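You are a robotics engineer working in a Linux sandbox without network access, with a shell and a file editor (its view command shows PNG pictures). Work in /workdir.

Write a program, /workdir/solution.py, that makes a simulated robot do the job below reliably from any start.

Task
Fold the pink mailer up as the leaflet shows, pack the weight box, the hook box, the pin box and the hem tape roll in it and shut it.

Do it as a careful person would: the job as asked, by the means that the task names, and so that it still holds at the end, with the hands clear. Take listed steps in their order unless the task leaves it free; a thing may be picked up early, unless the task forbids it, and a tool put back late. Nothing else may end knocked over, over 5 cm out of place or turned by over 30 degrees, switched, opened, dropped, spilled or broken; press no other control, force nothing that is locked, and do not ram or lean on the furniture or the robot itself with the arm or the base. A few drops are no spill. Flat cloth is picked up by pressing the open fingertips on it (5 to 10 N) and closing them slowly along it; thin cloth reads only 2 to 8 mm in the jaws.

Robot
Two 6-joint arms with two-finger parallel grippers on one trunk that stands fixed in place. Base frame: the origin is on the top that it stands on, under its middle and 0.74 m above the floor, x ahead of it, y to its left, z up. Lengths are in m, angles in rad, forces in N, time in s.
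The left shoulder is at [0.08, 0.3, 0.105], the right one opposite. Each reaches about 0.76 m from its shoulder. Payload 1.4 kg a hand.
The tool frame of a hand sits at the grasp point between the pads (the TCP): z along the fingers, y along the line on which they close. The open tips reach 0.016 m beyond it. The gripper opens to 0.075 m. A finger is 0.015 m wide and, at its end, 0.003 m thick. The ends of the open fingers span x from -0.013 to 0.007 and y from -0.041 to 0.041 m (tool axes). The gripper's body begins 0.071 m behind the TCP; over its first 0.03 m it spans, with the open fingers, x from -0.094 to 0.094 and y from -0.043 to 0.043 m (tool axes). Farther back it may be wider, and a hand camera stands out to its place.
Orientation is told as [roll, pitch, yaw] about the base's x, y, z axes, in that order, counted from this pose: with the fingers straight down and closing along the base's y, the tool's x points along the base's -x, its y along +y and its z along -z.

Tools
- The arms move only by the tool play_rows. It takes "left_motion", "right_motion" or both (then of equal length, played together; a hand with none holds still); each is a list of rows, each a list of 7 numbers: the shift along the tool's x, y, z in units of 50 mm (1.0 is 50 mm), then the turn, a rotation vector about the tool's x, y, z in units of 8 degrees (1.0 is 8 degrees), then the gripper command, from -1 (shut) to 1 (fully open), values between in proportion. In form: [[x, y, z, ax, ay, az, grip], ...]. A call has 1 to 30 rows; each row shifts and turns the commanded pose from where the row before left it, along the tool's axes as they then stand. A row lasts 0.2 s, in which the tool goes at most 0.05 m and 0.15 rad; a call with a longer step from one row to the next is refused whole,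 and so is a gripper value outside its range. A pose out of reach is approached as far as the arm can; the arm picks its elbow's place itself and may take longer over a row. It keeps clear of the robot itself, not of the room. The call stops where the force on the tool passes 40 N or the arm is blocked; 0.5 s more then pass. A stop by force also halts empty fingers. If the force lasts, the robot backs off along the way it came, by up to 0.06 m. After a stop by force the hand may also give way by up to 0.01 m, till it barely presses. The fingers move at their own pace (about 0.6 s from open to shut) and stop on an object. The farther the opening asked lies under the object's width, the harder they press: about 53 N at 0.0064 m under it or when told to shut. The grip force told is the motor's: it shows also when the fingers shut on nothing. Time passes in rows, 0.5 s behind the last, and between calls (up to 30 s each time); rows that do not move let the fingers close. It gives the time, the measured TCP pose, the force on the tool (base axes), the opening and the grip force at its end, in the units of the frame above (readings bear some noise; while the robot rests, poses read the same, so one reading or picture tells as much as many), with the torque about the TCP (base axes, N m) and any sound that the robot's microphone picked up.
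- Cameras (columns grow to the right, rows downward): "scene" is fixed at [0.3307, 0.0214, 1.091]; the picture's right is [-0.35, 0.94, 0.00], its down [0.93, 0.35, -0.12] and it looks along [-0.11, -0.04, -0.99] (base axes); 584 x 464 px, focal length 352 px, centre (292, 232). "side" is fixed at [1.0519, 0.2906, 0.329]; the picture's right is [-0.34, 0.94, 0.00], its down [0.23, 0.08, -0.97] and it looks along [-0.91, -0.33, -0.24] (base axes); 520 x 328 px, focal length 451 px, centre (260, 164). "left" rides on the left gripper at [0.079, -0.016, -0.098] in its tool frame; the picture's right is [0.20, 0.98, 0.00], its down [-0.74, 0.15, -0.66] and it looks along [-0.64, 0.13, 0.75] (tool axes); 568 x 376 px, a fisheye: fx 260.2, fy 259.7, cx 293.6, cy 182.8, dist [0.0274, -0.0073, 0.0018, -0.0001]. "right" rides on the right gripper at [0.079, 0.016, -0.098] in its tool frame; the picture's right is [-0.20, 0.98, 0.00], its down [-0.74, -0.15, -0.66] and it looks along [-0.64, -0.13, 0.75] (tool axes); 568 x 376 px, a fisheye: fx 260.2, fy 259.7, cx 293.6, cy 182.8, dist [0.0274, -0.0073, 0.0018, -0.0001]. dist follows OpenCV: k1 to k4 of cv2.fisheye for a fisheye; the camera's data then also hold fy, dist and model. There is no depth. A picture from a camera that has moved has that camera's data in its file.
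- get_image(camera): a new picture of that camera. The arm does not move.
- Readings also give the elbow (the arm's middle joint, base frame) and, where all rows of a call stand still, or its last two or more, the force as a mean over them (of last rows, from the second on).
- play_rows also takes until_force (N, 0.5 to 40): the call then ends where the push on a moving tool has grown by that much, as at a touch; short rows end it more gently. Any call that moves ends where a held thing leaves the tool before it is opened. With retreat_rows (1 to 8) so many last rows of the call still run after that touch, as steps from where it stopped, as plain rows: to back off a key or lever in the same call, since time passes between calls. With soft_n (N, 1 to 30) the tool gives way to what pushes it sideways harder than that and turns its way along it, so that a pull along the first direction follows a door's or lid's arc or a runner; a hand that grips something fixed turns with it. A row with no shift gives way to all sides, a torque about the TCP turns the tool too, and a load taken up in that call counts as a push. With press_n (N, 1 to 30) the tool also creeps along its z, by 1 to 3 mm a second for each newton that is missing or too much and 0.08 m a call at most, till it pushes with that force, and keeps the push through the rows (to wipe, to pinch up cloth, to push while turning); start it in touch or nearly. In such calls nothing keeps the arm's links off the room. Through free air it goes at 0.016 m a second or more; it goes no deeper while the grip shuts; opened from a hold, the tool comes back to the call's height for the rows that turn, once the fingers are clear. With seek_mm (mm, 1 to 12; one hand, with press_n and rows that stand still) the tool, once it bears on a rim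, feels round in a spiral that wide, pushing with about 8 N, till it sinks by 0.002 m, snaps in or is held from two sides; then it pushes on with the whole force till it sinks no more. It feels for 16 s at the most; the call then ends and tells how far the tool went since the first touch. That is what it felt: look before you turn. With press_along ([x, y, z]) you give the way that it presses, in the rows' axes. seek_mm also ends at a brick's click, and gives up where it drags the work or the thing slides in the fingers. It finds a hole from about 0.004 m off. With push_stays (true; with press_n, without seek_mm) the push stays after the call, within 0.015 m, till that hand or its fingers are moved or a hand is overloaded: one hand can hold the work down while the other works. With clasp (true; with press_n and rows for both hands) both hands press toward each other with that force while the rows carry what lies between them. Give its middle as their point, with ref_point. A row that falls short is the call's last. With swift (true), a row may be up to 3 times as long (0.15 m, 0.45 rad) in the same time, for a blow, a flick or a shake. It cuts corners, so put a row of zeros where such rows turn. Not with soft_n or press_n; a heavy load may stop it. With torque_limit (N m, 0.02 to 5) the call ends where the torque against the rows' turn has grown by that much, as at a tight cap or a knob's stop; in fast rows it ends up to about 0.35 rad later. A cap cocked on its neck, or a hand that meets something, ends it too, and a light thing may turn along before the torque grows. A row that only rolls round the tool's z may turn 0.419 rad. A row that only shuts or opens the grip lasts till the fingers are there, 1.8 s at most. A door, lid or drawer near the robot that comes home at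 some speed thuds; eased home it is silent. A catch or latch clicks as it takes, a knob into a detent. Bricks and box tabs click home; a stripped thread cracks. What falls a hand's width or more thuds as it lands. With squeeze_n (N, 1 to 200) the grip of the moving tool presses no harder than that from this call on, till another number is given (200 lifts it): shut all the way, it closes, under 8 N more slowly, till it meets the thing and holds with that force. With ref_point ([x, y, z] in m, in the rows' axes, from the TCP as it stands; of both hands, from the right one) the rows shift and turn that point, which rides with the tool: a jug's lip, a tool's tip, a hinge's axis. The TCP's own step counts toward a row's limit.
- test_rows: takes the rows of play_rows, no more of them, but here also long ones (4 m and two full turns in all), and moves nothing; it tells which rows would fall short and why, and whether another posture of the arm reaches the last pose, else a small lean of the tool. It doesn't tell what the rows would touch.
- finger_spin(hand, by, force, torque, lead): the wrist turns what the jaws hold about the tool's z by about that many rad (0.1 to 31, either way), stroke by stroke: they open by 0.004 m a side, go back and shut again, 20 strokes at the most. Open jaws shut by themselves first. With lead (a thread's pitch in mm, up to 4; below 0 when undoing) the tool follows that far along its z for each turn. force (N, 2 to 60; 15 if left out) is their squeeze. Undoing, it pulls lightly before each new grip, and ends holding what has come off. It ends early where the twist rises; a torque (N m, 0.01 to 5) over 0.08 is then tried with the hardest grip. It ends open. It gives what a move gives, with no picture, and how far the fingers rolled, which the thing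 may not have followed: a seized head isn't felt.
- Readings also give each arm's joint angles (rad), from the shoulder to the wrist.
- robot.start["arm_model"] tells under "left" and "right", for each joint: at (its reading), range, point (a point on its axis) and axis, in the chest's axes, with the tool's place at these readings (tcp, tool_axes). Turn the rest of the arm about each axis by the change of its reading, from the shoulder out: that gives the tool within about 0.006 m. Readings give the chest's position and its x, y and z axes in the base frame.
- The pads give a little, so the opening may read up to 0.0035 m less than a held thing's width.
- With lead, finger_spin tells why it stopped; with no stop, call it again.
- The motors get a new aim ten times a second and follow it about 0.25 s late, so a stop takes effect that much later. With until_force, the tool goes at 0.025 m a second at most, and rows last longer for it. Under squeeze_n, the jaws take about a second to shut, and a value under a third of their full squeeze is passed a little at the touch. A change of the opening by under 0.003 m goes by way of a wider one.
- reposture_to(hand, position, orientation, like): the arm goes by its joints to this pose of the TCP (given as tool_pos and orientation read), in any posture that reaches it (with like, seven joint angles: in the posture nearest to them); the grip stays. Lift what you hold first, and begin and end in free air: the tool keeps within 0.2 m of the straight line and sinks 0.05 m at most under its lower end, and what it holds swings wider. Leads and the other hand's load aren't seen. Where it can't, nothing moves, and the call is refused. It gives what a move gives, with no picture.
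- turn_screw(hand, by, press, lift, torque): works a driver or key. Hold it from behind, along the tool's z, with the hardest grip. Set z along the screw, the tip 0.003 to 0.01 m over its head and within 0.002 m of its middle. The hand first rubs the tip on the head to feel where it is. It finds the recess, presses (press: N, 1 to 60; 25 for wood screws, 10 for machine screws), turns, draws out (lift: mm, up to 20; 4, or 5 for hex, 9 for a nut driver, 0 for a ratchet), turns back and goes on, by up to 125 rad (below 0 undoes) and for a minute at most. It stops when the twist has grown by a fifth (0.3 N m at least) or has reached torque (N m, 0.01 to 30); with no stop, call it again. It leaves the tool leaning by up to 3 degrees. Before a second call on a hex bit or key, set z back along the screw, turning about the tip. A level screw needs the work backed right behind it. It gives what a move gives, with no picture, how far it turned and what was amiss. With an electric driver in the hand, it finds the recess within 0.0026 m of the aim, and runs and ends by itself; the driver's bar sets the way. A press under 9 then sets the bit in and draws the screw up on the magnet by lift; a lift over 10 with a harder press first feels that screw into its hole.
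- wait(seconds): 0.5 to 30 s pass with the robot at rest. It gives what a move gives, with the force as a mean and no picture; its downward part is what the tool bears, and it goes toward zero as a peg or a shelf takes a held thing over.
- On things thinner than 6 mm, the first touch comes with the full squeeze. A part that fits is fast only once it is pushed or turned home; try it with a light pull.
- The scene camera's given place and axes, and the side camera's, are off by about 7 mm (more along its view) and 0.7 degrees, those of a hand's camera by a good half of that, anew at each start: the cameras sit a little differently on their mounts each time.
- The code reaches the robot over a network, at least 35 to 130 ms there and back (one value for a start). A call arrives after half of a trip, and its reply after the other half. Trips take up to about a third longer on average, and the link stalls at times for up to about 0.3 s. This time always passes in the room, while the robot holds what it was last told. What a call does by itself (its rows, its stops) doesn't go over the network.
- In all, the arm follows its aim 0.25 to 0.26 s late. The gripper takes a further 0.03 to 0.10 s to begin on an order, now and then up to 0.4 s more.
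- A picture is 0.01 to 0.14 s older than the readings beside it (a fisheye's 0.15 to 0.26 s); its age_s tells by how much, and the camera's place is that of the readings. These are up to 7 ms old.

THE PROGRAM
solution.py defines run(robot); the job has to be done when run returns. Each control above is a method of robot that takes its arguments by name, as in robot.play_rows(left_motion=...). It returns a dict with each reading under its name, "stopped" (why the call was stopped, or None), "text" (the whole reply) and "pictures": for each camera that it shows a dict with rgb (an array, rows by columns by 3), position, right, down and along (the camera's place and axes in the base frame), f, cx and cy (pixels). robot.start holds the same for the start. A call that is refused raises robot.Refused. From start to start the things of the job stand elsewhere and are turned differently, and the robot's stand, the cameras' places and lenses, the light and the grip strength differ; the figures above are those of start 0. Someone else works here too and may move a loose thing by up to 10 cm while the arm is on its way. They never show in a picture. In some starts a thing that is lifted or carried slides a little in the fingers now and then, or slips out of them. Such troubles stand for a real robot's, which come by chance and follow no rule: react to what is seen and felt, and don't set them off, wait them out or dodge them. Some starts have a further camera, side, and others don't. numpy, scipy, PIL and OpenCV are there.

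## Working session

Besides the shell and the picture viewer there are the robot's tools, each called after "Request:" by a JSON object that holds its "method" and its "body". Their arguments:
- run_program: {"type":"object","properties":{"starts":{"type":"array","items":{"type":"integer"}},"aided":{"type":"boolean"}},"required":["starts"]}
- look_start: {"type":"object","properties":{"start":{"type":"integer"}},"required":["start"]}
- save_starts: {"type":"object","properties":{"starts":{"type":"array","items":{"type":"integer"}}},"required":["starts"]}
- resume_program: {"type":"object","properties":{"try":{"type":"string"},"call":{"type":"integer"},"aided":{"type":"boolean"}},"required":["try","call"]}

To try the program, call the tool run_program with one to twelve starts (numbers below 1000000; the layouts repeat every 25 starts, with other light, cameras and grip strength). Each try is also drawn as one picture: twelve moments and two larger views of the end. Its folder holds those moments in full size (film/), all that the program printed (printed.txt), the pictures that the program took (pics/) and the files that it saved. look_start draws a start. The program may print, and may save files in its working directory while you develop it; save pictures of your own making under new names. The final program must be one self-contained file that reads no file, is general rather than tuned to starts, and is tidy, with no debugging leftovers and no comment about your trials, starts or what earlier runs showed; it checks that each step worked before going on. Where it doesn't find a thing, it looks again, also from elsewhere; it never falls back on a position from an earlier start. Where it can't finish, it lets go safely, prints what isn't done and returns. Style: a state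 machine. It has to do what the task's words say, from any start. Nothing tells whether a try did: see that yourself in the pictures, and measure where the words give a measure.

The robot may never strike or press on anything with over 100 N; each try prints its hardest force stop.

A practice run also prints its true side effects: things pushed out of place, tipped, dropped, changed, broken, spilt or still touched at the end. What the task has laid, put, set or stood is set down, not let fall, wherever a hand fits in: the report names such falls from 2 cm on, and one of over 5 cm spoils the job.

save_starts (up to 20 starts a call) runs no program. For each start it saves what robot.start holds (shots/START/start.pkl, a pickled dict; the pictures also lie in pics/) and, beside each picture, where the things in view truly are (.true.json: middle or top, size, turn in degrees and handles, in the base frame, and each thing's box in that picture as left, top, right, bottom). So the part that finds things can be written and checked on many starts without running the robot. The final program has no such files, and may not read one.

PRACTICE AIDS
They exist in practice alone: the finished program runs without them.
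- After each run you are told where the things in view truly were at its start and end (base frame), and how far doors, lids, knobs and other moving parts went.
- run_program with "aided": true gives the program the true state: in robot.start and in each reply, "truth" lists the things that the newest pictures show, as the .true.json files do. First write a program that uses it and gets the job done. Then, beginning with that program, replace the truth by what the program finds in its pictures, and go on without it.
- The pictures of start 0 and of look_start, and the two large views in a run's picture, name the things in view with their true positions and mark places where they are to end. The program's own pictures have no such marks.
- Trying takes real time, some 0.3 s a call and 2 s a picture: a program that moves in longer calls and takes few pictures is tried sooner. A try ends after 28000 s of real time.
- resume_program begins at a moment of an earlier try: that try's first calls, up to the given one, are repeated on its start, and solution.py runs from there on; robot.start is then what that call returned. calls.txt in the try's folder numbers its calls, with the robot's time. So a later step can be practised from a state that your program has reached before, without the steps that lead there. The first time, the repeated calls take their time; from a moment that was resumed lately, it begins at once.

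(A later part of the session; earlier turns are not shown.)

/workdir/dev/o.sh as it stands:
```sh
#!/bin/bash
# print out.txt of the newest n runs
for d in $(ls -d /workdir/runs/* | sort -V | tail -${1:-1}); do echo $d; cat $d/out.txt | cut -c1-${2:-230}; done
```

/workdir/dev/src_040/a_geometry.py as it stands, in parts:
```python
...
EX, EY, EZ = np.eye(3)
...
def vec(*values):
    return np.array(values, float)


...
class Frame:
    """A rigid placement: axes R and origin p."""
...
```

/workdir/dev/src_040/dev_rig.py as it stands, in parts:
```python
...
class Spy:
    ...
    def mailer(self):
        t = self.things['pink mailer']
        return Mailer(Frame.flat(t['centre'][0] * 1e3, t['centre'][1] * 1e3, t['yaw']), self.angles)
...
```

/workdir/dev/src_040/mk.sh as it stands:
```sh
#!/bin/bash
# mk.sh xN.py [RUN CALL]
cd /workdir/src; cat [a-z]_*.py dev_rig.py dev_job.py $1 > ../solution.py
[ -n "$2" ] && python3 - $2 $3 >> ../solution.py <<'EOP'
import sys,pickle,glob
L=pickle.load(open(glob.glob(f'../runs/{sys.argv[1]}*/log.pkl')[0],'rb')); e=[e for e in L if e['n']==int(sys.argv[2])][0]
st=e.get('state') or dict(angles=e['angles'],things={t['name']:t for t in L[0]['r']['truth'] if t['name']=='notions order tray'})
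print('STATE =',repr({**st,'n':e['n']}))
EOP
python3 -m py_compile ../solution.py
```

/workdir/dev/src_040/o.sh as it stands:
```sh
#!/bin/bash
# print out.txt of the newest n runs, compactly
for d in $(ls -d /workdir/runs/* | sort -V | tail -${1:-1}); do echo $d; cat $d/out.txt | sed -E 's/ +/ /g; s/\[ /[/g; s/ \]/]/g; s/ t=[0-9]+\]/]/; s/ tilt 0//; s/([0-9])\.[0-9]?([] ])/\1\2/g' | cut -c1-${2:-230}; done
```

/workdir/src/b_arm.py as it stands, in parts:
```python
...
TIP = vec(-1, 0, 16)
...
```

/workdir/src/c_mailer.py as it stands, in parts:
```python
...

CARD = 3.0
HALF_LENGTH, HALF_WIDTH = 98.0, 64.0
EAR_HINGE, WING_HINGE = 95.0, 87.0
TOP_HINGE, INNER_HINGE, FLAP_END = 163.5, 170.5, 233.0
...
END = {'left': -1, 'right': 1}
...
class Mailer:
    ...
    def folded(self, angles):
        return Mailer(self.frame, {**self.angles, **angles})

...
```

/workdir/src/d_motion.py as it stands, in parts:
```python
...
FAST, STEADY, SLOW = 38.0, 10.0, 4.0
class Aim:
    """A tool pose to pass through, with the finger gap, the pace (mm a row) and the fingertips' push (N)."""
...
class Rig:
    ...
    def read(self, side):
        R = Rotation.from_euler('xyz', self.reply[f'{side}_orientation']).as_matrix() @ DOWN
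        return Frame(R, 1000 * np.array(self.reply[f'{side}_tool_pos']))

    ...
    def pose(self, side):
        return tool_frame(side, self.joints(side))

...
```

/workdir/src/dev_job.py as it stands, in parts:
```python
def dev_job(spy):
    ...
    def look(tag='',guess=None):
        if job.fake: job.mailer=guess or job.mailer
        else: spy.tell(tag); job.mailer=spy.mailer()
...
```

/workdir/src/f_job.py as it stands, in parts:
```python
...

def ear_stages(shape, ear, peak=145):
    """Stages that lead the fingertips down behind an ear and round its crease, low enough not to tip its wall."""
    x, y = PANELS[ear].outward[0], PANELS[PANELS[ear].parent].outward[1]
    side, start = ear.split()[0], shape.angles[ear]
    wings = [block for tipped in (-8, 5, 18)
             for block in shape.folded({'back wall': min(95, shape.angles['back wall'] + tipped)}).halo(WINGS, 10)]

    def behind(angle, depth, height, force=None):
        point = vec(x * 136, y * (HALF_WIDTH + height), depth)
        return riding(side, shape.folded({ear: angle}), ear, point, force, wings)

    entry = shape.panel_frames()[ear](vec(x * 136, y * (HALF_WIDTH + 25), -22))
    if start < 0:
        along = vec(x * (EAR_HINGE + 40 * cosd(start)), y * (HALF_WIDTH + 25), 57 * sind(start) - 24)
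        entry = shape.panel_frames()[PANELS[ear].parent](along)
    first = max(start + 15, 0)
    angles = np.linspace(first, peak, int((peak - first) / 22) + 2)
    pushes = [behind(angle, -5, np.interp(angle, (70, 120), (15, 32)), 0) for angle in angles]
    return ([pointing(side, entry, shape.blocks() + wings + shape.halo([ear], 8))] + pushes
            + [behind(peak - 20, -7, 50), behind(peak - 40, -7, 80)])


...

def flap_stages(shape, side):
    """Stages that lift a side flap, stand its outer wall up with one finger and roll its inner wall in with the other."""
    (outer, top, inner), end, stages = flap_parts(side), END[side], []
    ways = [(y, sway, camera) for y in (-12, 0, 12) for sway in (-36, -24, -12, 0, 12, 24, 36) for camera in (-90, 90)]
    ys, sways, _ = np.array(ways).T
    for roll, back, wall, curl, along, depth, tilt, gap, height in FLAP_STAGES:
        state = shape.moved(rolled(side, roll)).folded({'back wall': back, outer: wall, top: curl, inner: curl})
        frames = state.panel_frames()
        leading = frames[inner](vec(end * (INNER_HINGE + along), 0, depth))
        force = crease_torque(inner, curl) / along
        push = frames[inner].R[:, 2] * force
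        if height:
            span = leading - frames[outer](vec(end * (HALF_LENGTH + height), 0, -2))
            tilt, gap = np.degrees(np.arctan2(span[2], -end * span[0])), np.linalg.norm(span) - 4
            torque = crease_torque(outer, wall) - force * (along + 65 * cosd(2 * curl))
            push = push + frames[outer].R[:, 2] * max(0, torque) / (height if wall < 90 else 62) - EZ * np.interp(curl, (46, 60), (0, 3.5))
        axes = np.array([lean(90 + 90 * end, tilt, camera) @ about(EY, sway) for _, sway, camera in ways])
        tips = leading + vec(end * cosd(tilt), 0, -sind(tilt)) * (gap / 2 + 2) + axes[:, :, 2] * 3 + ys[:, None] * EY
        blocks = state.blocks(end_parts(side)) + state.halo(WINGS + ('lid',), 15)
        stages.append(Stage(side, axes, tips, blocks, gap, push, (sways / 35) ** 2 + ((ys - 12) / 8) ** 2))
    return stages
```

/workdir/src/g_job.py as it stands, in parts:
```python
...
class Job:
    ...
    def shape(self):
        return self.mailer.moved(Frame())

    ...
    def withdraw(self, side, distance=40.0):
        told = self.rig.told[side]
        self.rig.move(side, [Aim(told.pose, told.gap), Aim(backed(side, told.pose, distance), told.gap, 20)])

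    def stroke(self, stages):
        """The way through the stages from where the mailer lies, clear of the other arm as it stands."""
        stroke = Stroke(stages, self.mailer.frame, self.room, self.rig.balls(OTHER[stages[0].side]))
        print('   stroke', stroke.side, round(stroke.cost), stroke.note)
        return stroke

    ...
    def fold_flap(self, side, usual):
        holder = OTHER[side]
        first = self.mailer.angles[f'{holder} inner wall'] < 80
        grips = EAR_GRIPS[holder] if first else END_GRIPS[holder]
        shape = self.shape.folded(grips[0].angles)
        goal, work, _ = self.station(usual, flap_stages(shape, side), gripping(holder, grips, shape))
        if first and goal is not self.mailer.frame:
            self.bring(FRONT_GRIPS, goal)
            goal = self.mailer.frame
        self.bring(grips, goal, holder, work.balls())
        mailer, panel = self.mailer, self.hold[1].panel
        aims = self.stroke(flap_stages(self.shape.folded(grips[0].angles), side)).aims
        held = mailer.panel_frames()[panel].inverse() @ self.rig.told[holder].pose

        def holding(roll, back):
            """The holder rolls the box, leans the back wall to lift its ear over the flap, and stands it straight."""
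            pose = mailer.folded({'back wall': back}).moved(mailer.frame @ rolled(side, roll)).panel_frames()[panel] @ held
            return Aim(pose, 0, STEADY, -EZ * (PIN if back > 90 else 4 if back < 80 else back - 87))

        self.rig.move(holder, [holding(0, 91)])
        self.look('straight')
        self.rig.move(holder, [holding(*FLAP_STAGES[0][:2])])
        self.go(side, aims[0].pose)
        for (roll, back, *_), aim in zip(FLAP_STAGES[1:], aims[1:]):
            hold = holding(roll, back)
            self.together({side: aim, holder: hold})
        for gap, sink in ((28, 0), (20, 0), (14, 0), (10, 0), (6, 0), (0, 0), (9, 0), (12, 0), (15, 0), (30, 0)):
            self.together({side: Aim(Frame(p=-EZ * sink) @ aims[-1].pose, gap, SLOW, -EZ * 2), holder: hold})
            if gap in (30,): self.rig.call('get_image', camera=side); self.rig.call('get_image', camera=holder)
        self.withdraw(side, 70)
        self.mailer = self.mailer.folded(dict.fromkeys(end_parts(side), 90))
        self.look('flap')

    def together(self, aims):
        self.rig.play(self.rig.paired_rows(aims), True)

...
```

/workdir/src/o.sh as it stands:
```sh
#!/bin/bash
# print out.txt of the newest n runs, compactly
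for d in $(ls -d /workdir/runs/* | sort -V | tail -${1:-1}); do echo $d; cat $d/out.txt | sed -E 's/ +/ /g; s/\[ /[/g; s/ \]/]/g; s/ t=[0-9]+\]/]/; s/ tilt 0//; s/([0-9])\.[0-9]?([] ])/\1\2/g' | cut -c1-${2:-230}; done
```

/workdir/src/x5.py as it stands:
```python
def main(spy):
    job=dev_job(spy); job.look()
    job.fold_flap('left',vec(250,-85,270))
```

```bash
cd /workdir/src; ./o.sh 1 | tail -18 | cut -c1-150
```

```text
 [85] err [0 -2 0] load [2 1 -1] ff [1 0 -0] gap 20/20 [244, -68, 5] -102 tilt 3 lfe=85 lbe=79 low=61 lwt=7 liw=6 rfe=89 rbe=85
 [86] err [-1 -2 0] load [4 1 -3] ff [1 -0 -1] gap 58/58 [235, -73, 8] -97 tilt 4 lfe=87 lbe=84 low=71 lwt=5 liw=4 rfe=89 rbe=89
 [87] err [-1 -1 0] load [5 1 -3] ff [1 0 -1] gap 61/60 [235, -74, 5] -97 tilt 2 lfe=90 lbe=90 low=90 lwt=7 liw=5 rfe=89 rbe=89
 [88] err [-6 5 2] load [3 0 -3] ff [1 0 -1] gap 59/62 [232, -83, 2] -94 lfe=90 lbe=90 low=90 lwt=64 liw=9 rfe=89 rbe=94
 [89] err [4 -5 -5] load [-1 -0 -2] ff [0 0 -5] gap 47/47 [232, -80, 2] -94 lfe=89 lbe=90 low=88 lwt=90 liw=41 rfe=89 rbe=93
 [90] err [6 -5 -3] load [-1 0 -2] ff [0 -0 -4] gap 40/40 [233, -78, 2] -94 bw=90 lfe=90 lbe=90 low=89 lwt=94 liw=56 rfe=89 rbe=93
 [91] err [5 -6 -4] load [-0 1 -3] ff [0 0 -4] gap 38/37 [233, -77, 2] -94 bw=90 lfe=90 lbe=90 low=89 lwt=95 liw=64 rfe=89 rbe=92
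 [92] err [3 -5 -5] load [-1 0 -0] ff [0 0 -2] gap 28/27 [234, -76, 2] -95 bw=90 lfe=90 lbe=90 low=89 lwt=91 liw=73 rfe=89 rbe=92
 [93] err [-4 -4 -6] load [-0 -0 -1] ff [0 0 -2] gap 20/20 [235, -75, 2] -96 bw=90 lfe=90 lbe=90 low=90 lwt=70 liw=107 rfe=89 rbe=90
 [94] err [-3 -4 -6] load [-0 -0 -1] ff [0 0 -2] gap 14/14 [236, -74, 2] -96 bw=90 lfe=90 lbe=90 low=90 lwt=70 liw=107 rfe=89 rbe=90
 [95] err [-6 -2 -6] load [0 -1 -0] ff [0 0 -2] gap 10/12 [237, -71, 2] -97 bw=90 lfe=90 lbe=90 low=90 lwt=69 liw=109 rfe=89 rbe=89
 [96] err [-8 -0 -6] load [0 -1 -0] ff [0 0 -2] gap 6/9 [238, -69, 2] -98 bw=89 lfe=90 lbe=90 low=90 lwt=71 liw=109 rfe=89 rbe=87
 [97] err [-8 0 -6] load [0 -1 0] ff [0 0 -2] gap 0/9 [238, -69, 2] -98 bw=89 lfe=90 lbe=90 low=90 lwt=71 liw=109 rfe=89 rbe=87
 [98] err [-8 -1 -7] load [0 -1 -0] ff [0 0 -2] gap 9/9 [239, -69, 2] -99 bw=89 lfe=90 lbe=90 low=90 lwt=74 liw=106 rfe=89 rbe=87
 [99] err [-7 -3 -8] load [0 -1 0] ff [0 0 -2] gap 12/12 [239, -69, 2] -99 bw=89 lfe=90 lbe=90 low=90 lwt=74 liw=105 rfe=89 rbe=87
 [100] err [-6 -5 -8] load [0 -0 -1] ff [0 0 -2] gap 15/14 [239, -69, 2] -99 bw=89 lfe=90 lbe=90 low=90 lwt=74 liw=105 rfe=89 rbe=87
 [101] err [-5 -6 -9] load [-0 -0 -0] ff [0 0 -2] gap 30/30 [239, -69, 2] -99 bw=89 lfe=90 lbe=90 low=90 lwt=75 liw=104 rfe=89 rbe=87
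 [104] flap [239, -69, 2] -99 bw=89 lfe=90 lbe=90 low=90 lwt=75 liw=104 rfe=89 rbe=87
```

```bash
cd /workdir/src
python3 - <<'E'
s=open('g_job.py').read()
a=s.index("        for gap, sink in"); b=s.index("        self.withdraw(side, 70)\n        self.mailer = self.mailer.folded(dict.fromkeys")
s=s[:a]+'''        for gap in (28, 18, 10, 6):
            self.together({side: Aim(aims[-1].pose, gap, SLOW, -EZ * 1), holder: hold})
        astride = self.rig.pose(side)
        for gap in (9, 12, 24):
            self.together({side: Aim(astride, gap, SLOW), holder: hold})
        top = Frame(p=EZ * (WALL_HEIGHT + 2 - astride(TIP)[2]) - END[side] * 2 * mailer.frame.R[:, 0]) @ astride
        self.together({side: Aim(Frame(p=EZ * 16) @ top, 24), holder: hold})
        self.together({side: Aim(Frame(p=EZ * 16) @ top, 5), holder: hold})
        self.together({side: Aim(top, 5, SLOW), holder: hold})
        for force in (5, 10, 15, 20):
            self.together({side: Aim(Frame(p=-EZ * 5) @ top, 5, SLOW, -EZ * force), holder: hold})
'''+s[b:]
s=s.replace("self.withdraw(side, 70)\n        self.mailer = self.mailer.folded(dict.fromkeys","self.withdraw(side, 40)\n        self.mailer = self.mailer.folded(dict.fromkeys")
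open('g_job.py','w').write(s)
s=open('c_mailer.py').read()
s=s.replace("CARD = 3.0\n","CARD = 3.0\nWALL_HEIGHT = 68.0\n")
open('c_mailer.py','w').write(s)
E
./mk.sh x5.py 044_start4 71; OMP_NUM_THREADS=1 python3 fake.py 044_start4:71 2>&1 | cut -c1-220 | uniq
```

```text
   station 61 39 [250. -65.] 255 work 29 hold 0
   way 1
   legs 0.0 [('right', '16>165 c1', [50.0, -67.0, 36.0], 2)]
   legs 1.0 [('right', '35>90 c-90', [95.0, 20.0, 26.0], 1)]
   gap 0.0
   stroke left 29 0 0 0 0 0 0 0 0 3 1 1 1 56>-90 c174 | 58>-90 c175 | 38>-64 c177 | 37>-26 c171 | 36>-19 c167 | 36>-18 c166
044_start4:71 robot time 292 cpu 1.9
```

Request:
{"method": "resume_program", "body": {"try": "044_start4", "call": 71, "aided": true}}

```text
start 4: the program ran to its end; ended at 297 s after 36 calls; force stops 0; side effects: hem mailer right back ear is still touched; picture: runs/051_start4/film.png
truly, at the start (base frame, m): pink mailer middle [0.233, 0.035, 0.002], turned 45.0 degrees; weight box middle [0.544, 0.328, 0.014], turned -137.0 degrees; pink mailer inside top [0.231, 0.038, 0.003], turned 45.0 degrees; hook box middle [0.465, 0.264, 0.015], turned -144.0 degrees; pin box middle [0.593, 0.267, 0.014], turned -139.0 degrees; hem tape roll middle [0.514, 0.202, 0.015], turned -141.0 degrees; pink mailer right inner wall middle [0.376, 0.178, 0.002], turned to 0.0 degrees (shut 90.0, open 0.0); notions order tray middle [0.529, 0.265, 0.005], turned -141.0 degrees; pink mailer right wall top middle [0.351, 0.153, 0.002], turned to 0.0 degrees (shut 90.0, open 0.0); pink mailer right back ear middle [0.253, 0.19, 0.002], turned to 0.0 degrees (shut 90.0, open 0.0); pink mailer right outer wall middle [0.326, 0.128, 0.002], turned to 0.0 degrees (shut 90.0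, open 0.0); pink mailer right lid wing middle [0.176, 0.25, 0.002], turned to 0.0 degrees (shut 90.0, open 0.0); pink mailer right front ear middle [0.388, 0.055, 0.002], turned to -0.0 degrees (shut 90.0, open 0.0); pink mailer left front ear middle [0.213, -0.119, 0.002], turned to -0.0 degrees (shut 90.0, open 0.0); pink mailer front wall middle [0.301, -0.033, 0.002], turned to 0.0 degrees (shut 90.0, open 0.0); pink mailer back wall middle [0.165, 0.104, 0.002], turned to -0.0 degrees (shut 90.0, open 0.0)
truly, at the end (base frame, m): pink mailer middle [0.24, -0.064, 0.002], turned -99.0 degrees; weight box middle [0.544, 0.328, 0.014], turned -137.0 degrees; pink mailer inside top [0.244, -0.065, 0.003], turned -99.0 degrees; hook box middle [0.465, 0.264, 0.015], turned -144.0 degrees; pin box middle [0.593, 0.267, 0.014], turned -139.0 degrees; hem tape roll middle [0.514, 0.202, 0.015], turned -141.0 degrees; pink mailer right back ear middle [0.26, -0.166, 0.033], turned to 85.0 degrees (shut 90.0, open 0.0); pink mailer left wall top middle [0.255, 0.03, 0.068], turned to 80.5 degrees (shut 90.0, open 0.0); pink mailer right front ear middle [0.188, -0.152, 0.035], turned to 89.0 degrees (shut 90.0, open 0.0); pink mailer right outer wall middle [0.219, -0.193, 0.002], turned to 0.4 degrees (shut 90.0, open 0.0); pink mailer left inner wall middle [0.254, 0.026, 0.036], turned to 98.7 degrees (shut 90.0, open 0.0); pink mailer left outer wall middle [0.255, 0.033, 0.035], turned to 89.6 degrees (shut 90.0, open 0.0); pink mailer right wall top middle [0.213, -0.229, 0.002], turned to -0.0 degrees (shut 90.0, open 0.0); pink mailer left front ear middle [0.218, 0.036, 0.035], turned to 89.5 degrees (shut 90.0, open 0.0); pink mailer left back ear middle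 [0.29, 0.024, 0.034], turned to 89.6 degrees (shut 90.0, open 0.0); pink mailer left lid wing middle [0.341, 0.032, 0.127], turned to 2.3 degrees (shut 90.0, open 0.0)
truly, parts that move: pink mailer right inner wall turns from 90 (shut) to 0 (open) degrees: 0 at the start, 0 to 0 on the way, -0 at the end; pink mailer right wall top turns from 90 (shut) to 0 (open) degrees: 0 at the start, 0 to 0 on the way, -0 at the end; pink mailer right back ear turns from 90 (shut) to 0 (open) degrees: 0 at the start, 0 to 92.9 on the way, 85 at the end; pink mailer right outer wall turns from 90 (shut) to 0 (open) degrees: 0 at the start, 0 to 10.1 on the way, 0.4 at the end; pink mailer right lid wing turns from 90 (shut) to 0 (open) degrees: 0 at the start, 0 to 0.3 on the way, 0.3 at the end; pink mailer right front ear turns from 90 (shut) to 0 (open) degrees: -0 at the start, -0 to 89.5 on the way, 89 at the end; pink mailer left front ear turns from 90 (shut) to 0 (open) degrees: -0 at the start, -0 to 90.6 on the way, 89.5 at the end; pink mailer front wall turns from 90 (shut) to 0 (open) degrees: 0 at the start, 0 to 85.7 on the way, 85.7 at the end
```

```bash
cd /workdir/src; ./o.sh 1 | tail -18 | cut -c1-150
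```

```text
 [91] err [-1 -3 -3] load [-0 0 -5] ff [0 0 -4] gap 40/40 [236, -71, 2] -96 bw=90 lfe=90 lbe=90 low=89 lwt=98 liw=53 rfe=89 rbe=89
 [92] err [-0 -6 -4] load [-0 1 -4] ff [0 0 -4] gap 38/37 [236, -70, 2] -96 bw=90 lfe=90 lbe=90 low=89 lwt=98 liw=63 rfe=89 rbe=88
 [93] err [0 -5 -3] load [-0 0 -0] ff [0 0 -1] gap 28/29 [237, -68, 2] -97 bw=90 lfe=90 lbe=90 low=89 lwt=98 liw=64 rfe=89 rbe=88
 [94] err [-2 -4 -2] load [-0 1 -2] ff [0 0 -1] gap 18/19 [238, -69, 2] -97 bw=90 lfe=90 lbe=90 low=90 lwt=76 liw=94 rfe=89 rbe=88
 [95] err [-7 -2 -2] load [0 0 -1] ff [0 0 -1] gap 10/10 [239, -68, 2] -98 bw=89 lfe=90 lbe=90 low=90 lwt=71 liw=109 rfe=89 rbe=86
 [96] err [-8 -1 -2] load [0 0 -1] ff [0 0 -1] gap 6/9 [239, -67, 2] -99 bw=89 lfe=90 lbe=90 low=90 lwt=71 liw=109 rfe=89 rbe=86
 [97] err [-4 0 0] load [-0 -0 0] ff [0 0 0] gap 9/9 [240, -64, 2] -99 bw=89 lfe=90 lbe=90 low=90 lwt=78 liw=102 rfe=89 rbe=85
 [98] err [-4 -1 -0] load [-0 -0 0] ff [0 0 0] gap 12/11 [240, -64, 2] -99 bw=89 lfe=90 lbe=90 low=90 lwt=79 liw=101 rfe=89 rbe=85
 [99] err [-6 -3 -1] load [0 0 -0] ff [0 0 0] gap 24/23 [240, -64, 2] -99 lfe=90 lbe=90 low=90 lwt=79 liw=100 rfe=89 rbe=85
 [100] err [-2 -2 -3] load [-0 -1 3] ff [0 0 0] gap 24/23 [240, -64, 2] -99 lfe=90 lbe=90 low=90 lwt=80 liw=100 llw=2 rfe=89 rbe=85
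 [101] err [-2 -2 -3] load [0 -1 3] ff [0 0 0] gap 5/5 [240, -64, 2] -99 lfe=90 lbe=90 low=90 lwt=80 liw=100 llw=2 rfe=89 rbe=85
 [102] err [-3 -3 -1] load [0 2 -2] ff [0 0 0] gap 5/5 [240, -64, 2] -99 lfe=90 lbe=90 low=90 lwt=80 liw=100 llw=2 rfe=89 rbe=85
 ! 103 None ['heard: click, click']
 [103] err [-3 -4 1] load [1 3 -9] ff [0 0 -5] gap 5/5 [240, -64, 2] -99 lfe=90 lbe=90 low=90 lwt=80 liw=99 llw=2 rfe=89 rbe=85
 [104] err [-4 -5 0] load [0 2 -13] ff [0 0 -10] gap 5/5 [240, -64, 2] -99 lfe=90 lbe=90 low=90 lwt=80 liw=99 llw=2 rfe=89 rbe=85
 [105] err [-5 -6 -0] load [0 3 -19] ff [0 0 -15] gap 5/5 [240, -64, 2] -99 lfe=90 lbe=90 low=90 lwt=80 liw=99 llw=2 rfe=89 rbe=85
 [106] err [-7 -8 -3] load [0 2 -23] ff [0 0 -20] gap 5/5 [240, -64, 2] -99 lfe=90 lbe=90 low=90 lwt=80 liw=99 llw=2 rfe=89 rbe=85
 [107] flap [240, -64, 2] -99 lfe=90 lbe=90 low=90 lwt=80 liw=99 llw=2 rfe=89 rbe=85
```

```bash
cd /workdir/src
python3 - <<'E'
s=open('g_job.py').read()
s=s.replace("for force in (5, 10, 15, 20):","for force in (6, 12):")
s=s.replace("self.stroke(flap_stages(self.shape.folded(grips[0].angles), side)).aims","self.stroke(flap_stages(self.shape, side, first)).aims")
s=s.replace("flap_stages(shape, side), gripping","flap_stages(shape, side, first), gripping")
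open('g_job.py','w').write(s)
s=open('f_job.py').read()
s=s.replace("def flap_stages(shape, side):","def flap_stages(shape, side, first):").replace("{'back wall': back, outer","{'back wall': back if first else 89, outer")
s=s.replace("def ear_stages(shape, ear, peak=145):","def ear_stages(shape, ear, peak=153):")
open('f_job.py','w').write(s)
E
cat > x5.py <<'E'
def main(spy):
    job=dev_job(spy); job.look()
    job.fold_flap('left',vec(250,-85,270))
    job.fold_flap('right',vec(230,10,285))
E
./mk.sh x5.py 044_start4 71; OMP_NUM_THREADS=1 python3 fake.py 044_start4:71 2>&1 | cut -c1-220 | uniq
```

```text
   station 61 39 [250. -65.] 255 work 29 hold 0
   way 1
   legs 0.0 [('right', '16>165 c1', [50.0, -67.0, 36.0], 2)]
   legs 1.0 [('right', '35>90 c-90', [95.0, 20.0, 26.0], 1)]
   gap 0.0
   stroke left 29 0 0 0 0 0 0 0 0 3 1 1 1 56>-90 c174 | 58>-90 c175 | 38>-64 c177 | 37>-26 c171 | 36>-19 c167 | 36>-18 c166
   station 61 36 [250.  30.] 300 work 26 hold 0
   way 5
   legs 0.0 [('left', '0>0 c-90', [-94.0, -25.0, 32.0], 5)]
   gap 0.0
   stroke right 26 0 0 0 0 0 0 0 0 3 1 1 1 58>91 c-170 | 60>92 c-170 | 38>79 c-162 | 37>41 c-156 | 36>34 c-152 | 36>33 c-151
044_start4:71 robot time 337 cpu 4.3
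```

Request:
{"method": "resume_program", "body": {"try": "044_start4", "call": 71, "aided": true}}

```text
start 4: the program ran to its end; ended at 346 s after 68 calls; force stops 0; side effects: hem mailer left side is still touched; hem mailer left inner is still touched; picture: runs/052_start4/film.png
truly, at the start (base frame, m): pink mailer middle [0.233, 0.035, 0.002], turned 45.0 degrees; weight box middle [0.544, 0.328, 0.014], turned -137.0 degrees; pink mailer inside top [0.231, 0.038, 0.003], turned 45.0 degrees; hook box middle [0.465, 0.264, 0.015], turned -144.0 degrees; pin box middle [0.593, 0.267, 0.014], turned -139.0 degrees; hem tape roll middle [0.514, 0.202, 0.015], turned -141.0 degrees; pink mailer right inner wall middle [0.376, 0.178, 0.002], turned to 0.0 degrees (shut 90.0, open 0.0); notions order tray middle [0.529, 0.265, 0.005], turned -141.0 degrees; pink mailer right wall top middle [0.351, 0.153, 0.002], turned to 0.0 degrees (shut 90.0, open 0.0); pink mailer right back ear middle [0.253, 0.19, 0.002], turned to 0.0 degrees (shut 90.0, open 0.0); pink mailer right outer wall middle [0.326, 0.128, 0.002], turned to 0.0 degrees (shut 90.0, open 0.0); pink mailer right lid wing middle [0.176, 0.25, 0.002], turned to 0.0 degrees (shut 90.0, open 0.0); pink mailer right front ear middle [0.388, 0.055, 0.002], turned to -0.0 degrees (shut 90.0, open 0.0); pink mailer left front ear middle [0.213, -0.119, 0.002], turned to -0.0 degrees (shut 90.0, open 0.0); pink mailer front wall middle [0.301, -0.033, 0.002], turned to 0.0 degrees (shut 90.0, open 0.0); pink mailer back wall middle [0.165, 0.104, 0.002], turned to -0.0 degrees (shut 90.0, open 0.0)
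truly, at the end (base frame, m): pink mailer middle [0.248, 0.034, 0.002], turned -59.0 degrees; weight box middle [0.544, 0.328, 0.014], turned -137.0 degrees; pink mailer inside top [0.251, 0.036, 0.004], turned -59.0 degrees; hook box middle [0.465, 0.264, 0.015], turned -144.0 degrees; pin box middle [0.593, 0.267, 0.014], turned -139.0 degrees; hem tape roll middle [0.514, 0.202, 0.015], turned -141.0 degrees; pink mailer left front ear middle [0.167, 0.096, 0.036], turned to 90.0 degrees (shut 90.0, open 0.0); pink mailer left inner wall middle [0.201, 0.112, 0.037], turned to 99.1 degrees (shut 90.0, open 0.0); pink mailer left outer wall middle [0.198, 0.118, 0.036], turned to 90.3 degrees (shut 90.0, open 0.0); pink mailer left wall top middle [0.2, 0.115, 0.068], turned to 81.3 degrees (shut 90.0, open 0.0); pink mailer right wall top middle [0.297, -0.048, 0.067], turned to 89.1 degrees (shut 90.0, open 0.0); pink mailer left back ear middle [0.23, 0.134, 0.035], turned to 89.9 degrees (shut 90.0, open 0.0); pink mailer right front ear middle [0.265, -0.067, 0.035], turned to 89.5 degrees (shut 90.0, open 0.0); pink mailer right inner wall middle [0.295, -0.044, 0.035], turned to 90.3 degrees (shut 90.0, open 0.0); pink mailer right outer wall middle [0.299, -0.051, 0.034], turned to 89.6 degrees (shut 90.0, open 0.0); pink mailer front wall middle [0.191, 0.0, 0.034], turned to 86.0 degrees (shut 90.0, open 0.0)
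truly, parts that move: pink mailer right inner wall turns from 90 (shut) to 0 (open) degrees: 0 at the start, 0 to 109.8 on the way, 90.3 at the end; pink mailer right wall top turns from 90 (shut) to 0 (open) degrees: 0 at the start, 0 to 99.1 on the way, 89.1 at the end; pink mailer right back ear turns from 90 (shut) to 0 (open) degrees: 0 at the start, 0 to 93.5 on the way, 89.6 at the end; pink mailer right outer wall turns from 90 (shut) to 0 (open) degrees: 0 at the start, 0 to 90.4 on the way, 89.6 at the end; pink mailer right lid wing turns from 90 (shut) to 0 (open) degrees: 0 at the start, 0 to 0.3 on the way, 0.3 at the end; pink mailer right front ear turns from 90 (shut) to 0 (open) degrees: -0 at the start, -0 to 90.3 on the way, 89.5 at the end; pink mailer left front ear turns from 90 (shut) to 0 (open) degrees: -0 at the start, -0 to 90 on the way, 90 at the end; pink mailer front wall turns from 90 (shut) to 0 (open) degrees: 0 at the start, 0 to 86 on the way, 86 at the end
```

```bash
cd /workdir/src; ./o.sh 1 | tail -36 | cut -c1-150
```

```text
 [105] err [-2 -3 0] load [0 2 -15] ff [0 0 -12] gap 5/5 [241, -68, 2] -99 lfe=90 lbe=90 low=90 lwt=81 liw=99 rfe=89 rbe=86
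 [106] flap [241, -68, 2] -99 lfe=90 lbe=90 low=90 lwt=81 liw=99 rfe=89 rbe=86
 station 61 36 [250 30] 300 work 26 hold 0
 way 8
 legs 0 [('left', '15>90 c-90', [-94.0, -25.0, 32], 4)]
 [107] let go [241, -68, 2] -99 lfe=90 lbe=90 low=90 lwt=81 liw=99 rfe=89 rbe=82
 gap 8.7
 [111] gripped [241, -68, 2] -99 fw=86 bw=89 lid=-21 lfe=90 lbe=90 low=90 lwt=81 liw=100
 [112] carried [248, 30, 3] -60 tilt 1 fw=86 bw=89 lid=-21 lfe=90 lbe=90 low=90 lwt=81 liw=100 rfe=89
 stroke right 26 0 0 0 0 0 0 0 0 3 1 1 1 58>91 c-170 | 60>92 c-170 | 38>79 c-162 | 37>41 c-156 | 36>34 c-152 | 36>33 c-151
 [113] straight [248, 30, 2] -60 fw=86 bw=89 lid=-21 lfe=90 lbe=90 low=90 lwt=81 liw=100 rfe=89
 [116] err [-0 1 0] load [1 0 0] ff [0 0 0] gap 0/0 [247, 34, 16] -60 tilt 9 fw=86 bw=89 lfe=90 lbe=90 low=90 lwt=81 liw=100
 [117] err [-1 -1 -2] load [-0 0 0] ff [0 0 0] gap 0/0 [247, 34, 16] -60 tilt 9 fw=86 bw=89 lfe=90 lbe=90 low=90 lwt=81 liw=100
 [118] err [0 -1 -2] load [-0 0 0] ff [-0 -0 0] gap 0/0 [248, 33, 2] -59 fw=86 lfe=90 lbe=90 low=90 lwt=81 liw=100 rbe=81 row=11 rwt=6 riw=5
 [119] err [1 0 -2] load [-1 -0 -0] ff [-0 0 0] gap 0/0 [248, 35, 2] -59 fw=86 lfe=90 lbe=90 low=90 lwt=81 liw=100 rbe=83 row=35 rwt=10 riw=9
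 [120] err [0 -0 -0] load [-2 0 -1] ff [-1 -0 -0] gap 20/20 [248, 35, 2] -59 lfe=90 lbe=90 low=90 lwt=81 liw=100 rbe=87 row=66 rwt=7 riw=6
 [121] err [0 -1 0] load [-3 1 -3] ff [-1 -0 -1] gap 58/58 [248, 35, 2] -59 lfe=90 lbe=90 low=90 lwt=81 liw=100 rfe=89 rbe=89 row=81 rwt=5 riw=4
 [122] err [1 -2 -1] load [-4 1 -2] ff [-1 0 -1] gap 61/61 [247, 36, 2] -59 lfe=90 lbe=90 low=90 lwt=81 liw=99 rfe=90 rbe=90 row=90 rwt=22 riw=11
 [123] err [0 6 2] load [-0 -1 -1] ff [-1 -0 -1] gap 59/58 [247, 37, 2] -59 lfe=90 lbe=90 low=90 lwt=82 liw=98 rfe=90 rbe=90 row=90 rwt=72 riw=10
 [124] err [-4 -8 -7] load [0 0 -3] ff [-0 -0 -5] gap 47/47 [247, 36, 2] -59 lfe=90 lbe=90 low=90 lwt=82 liw=98 rfe=90 rbe=90 row=90 rwt=99 riw=24
 [125] err [-3 -9 -11] load [0 -0 -2] ff [-0 0 -4] gap 40/40 [247, 35, 2] -59 lfe=90 lbe=90 low=90 lwt=82 liw=99 rfe=90 rbe=90 row=90 rwt=99 riw=48
 [126] err [-1 -8 -8] load [0 1 -4] ff [-0 -0 -4] gap 38/36 [248, 34, 2] -59 lfe=90 lbe=90 low=90 lwt=81 liw=99 rfe=90 rbe=90 row=90 rwt=98 riw=56
 [127] err [2 -9 -10] load [-0 0 -0] ff [0 0 -1] gap 28/29 [248, 33, 2] -59 lfe=90 lbe=90 low=90 lwt=81 liw=99 rfe=90 rbe=90 row=89 rwt=97 riw=64
 [128] err [5 -9 -10] load [-0 0 0] ff [0 0 -1] gap 18/19 [247, 35, 2] -59 lfe=90 lbe=90 low=90 lwt=82 liw=99 rfe=90 rbe=90 row=89 rwt=77 riw=93
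 [129] err [7 -9 -10] load [-0 0 -0] ff [0 0 -1] gap 10/10 [247, 36, 2] -59 lfe=90 lbe=90 low=90 lwt=82 liw=99 rfe=90 rbe=90 row=90 rwt=69 riw=110
 [130] err [8 -8 -9] load [-1 0 -0] ff [0 0 -1] gap 6/9 [247, 36, 2] -59 lfe=90 lbe=90 low=90 lwt=82 liw=99 rfe=90 rbe=90 row=90 rwt=70 riw=110
 [131] err [1 -1 -0] load [0 1 -3] ff [0 0 0] gap 9/12 [247, 35, 2] -59 lfe=90 lbe=90 low=90 lwt=82 liw=99 rfe=90 rbe=90 row=90 rwt=78 riw=101
 [132] err [2 -1 -0] load [0 1 -3] ff [0 0 0] gap 12/12 [248, 35, 2] -59 lfe=90 lbe=90 low=90 lwt=81 liw=99 rfe=90 rbe=90 row=90 rwt=79 riw=100
 [133] err [2 -1 -0] load [0 1 -3] ff [0 0 0] gap 24/23 [248, 35, 2] -59 lfe=90 lbe=90 low=90 lwt=81 liw=99 rfe=90 rbe=90 row=90 rwt=79 riw=100
 [134] err [-1 -1 -1] load [0 -1 3] ff [0 0 0] gap 24/23 [248, 34, 2] -59 lfe=90 lbe=90 low=90 lwt=81 liw=99 rfe=90 rbe=90 row=90 rwt=79 riw=100
 [135] err [-0 -1 -0] load [0 -1 2] ff [0 0 0] gap 5/5 [248, 34, 2] -59 lfe=90 lbe=90 low=90 lwt=81 liw=99 rfe=90 rbe=90 row=90 rwt=79 riw=100
 [136] err [-0 -0 0] load [-0 1 -2] ff [0 0 0] gap 5/5 [248, 34, 2] -59 lfe=90 lbe=90 low=90 lwt=81 liw=99 rfe=90 rbe=90 row=90 rwt=79 riw=100
 ! 137 None ['heard: click, click']
 [137] err [-0 -2 1] load [-0 2 -10] ff [0 0 -6] gap 5/5 [248, 34, 2] -59 lfe=90 lbe=90 low=90 lwt=81 liw=99 rfe=90 rbe=90 row=90 rwt=82 riw=97
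 [138] err [-2 -3 -0] load [0 2 -15] ff [0 0 -12] gap 5/5 [248, 34, 2] -59 lfe=90 lbe=90 low=90 lwt=81 liw=99 rfe=90 rbe=90 row=90 rwt=89 riw=91
 [139] flap [248, 34, 2] -59 fw=86 lfe=90 lbe=90 low=90 lwt=81 liw=99 rfe=90 row=90 rwt=89 riw=90
```

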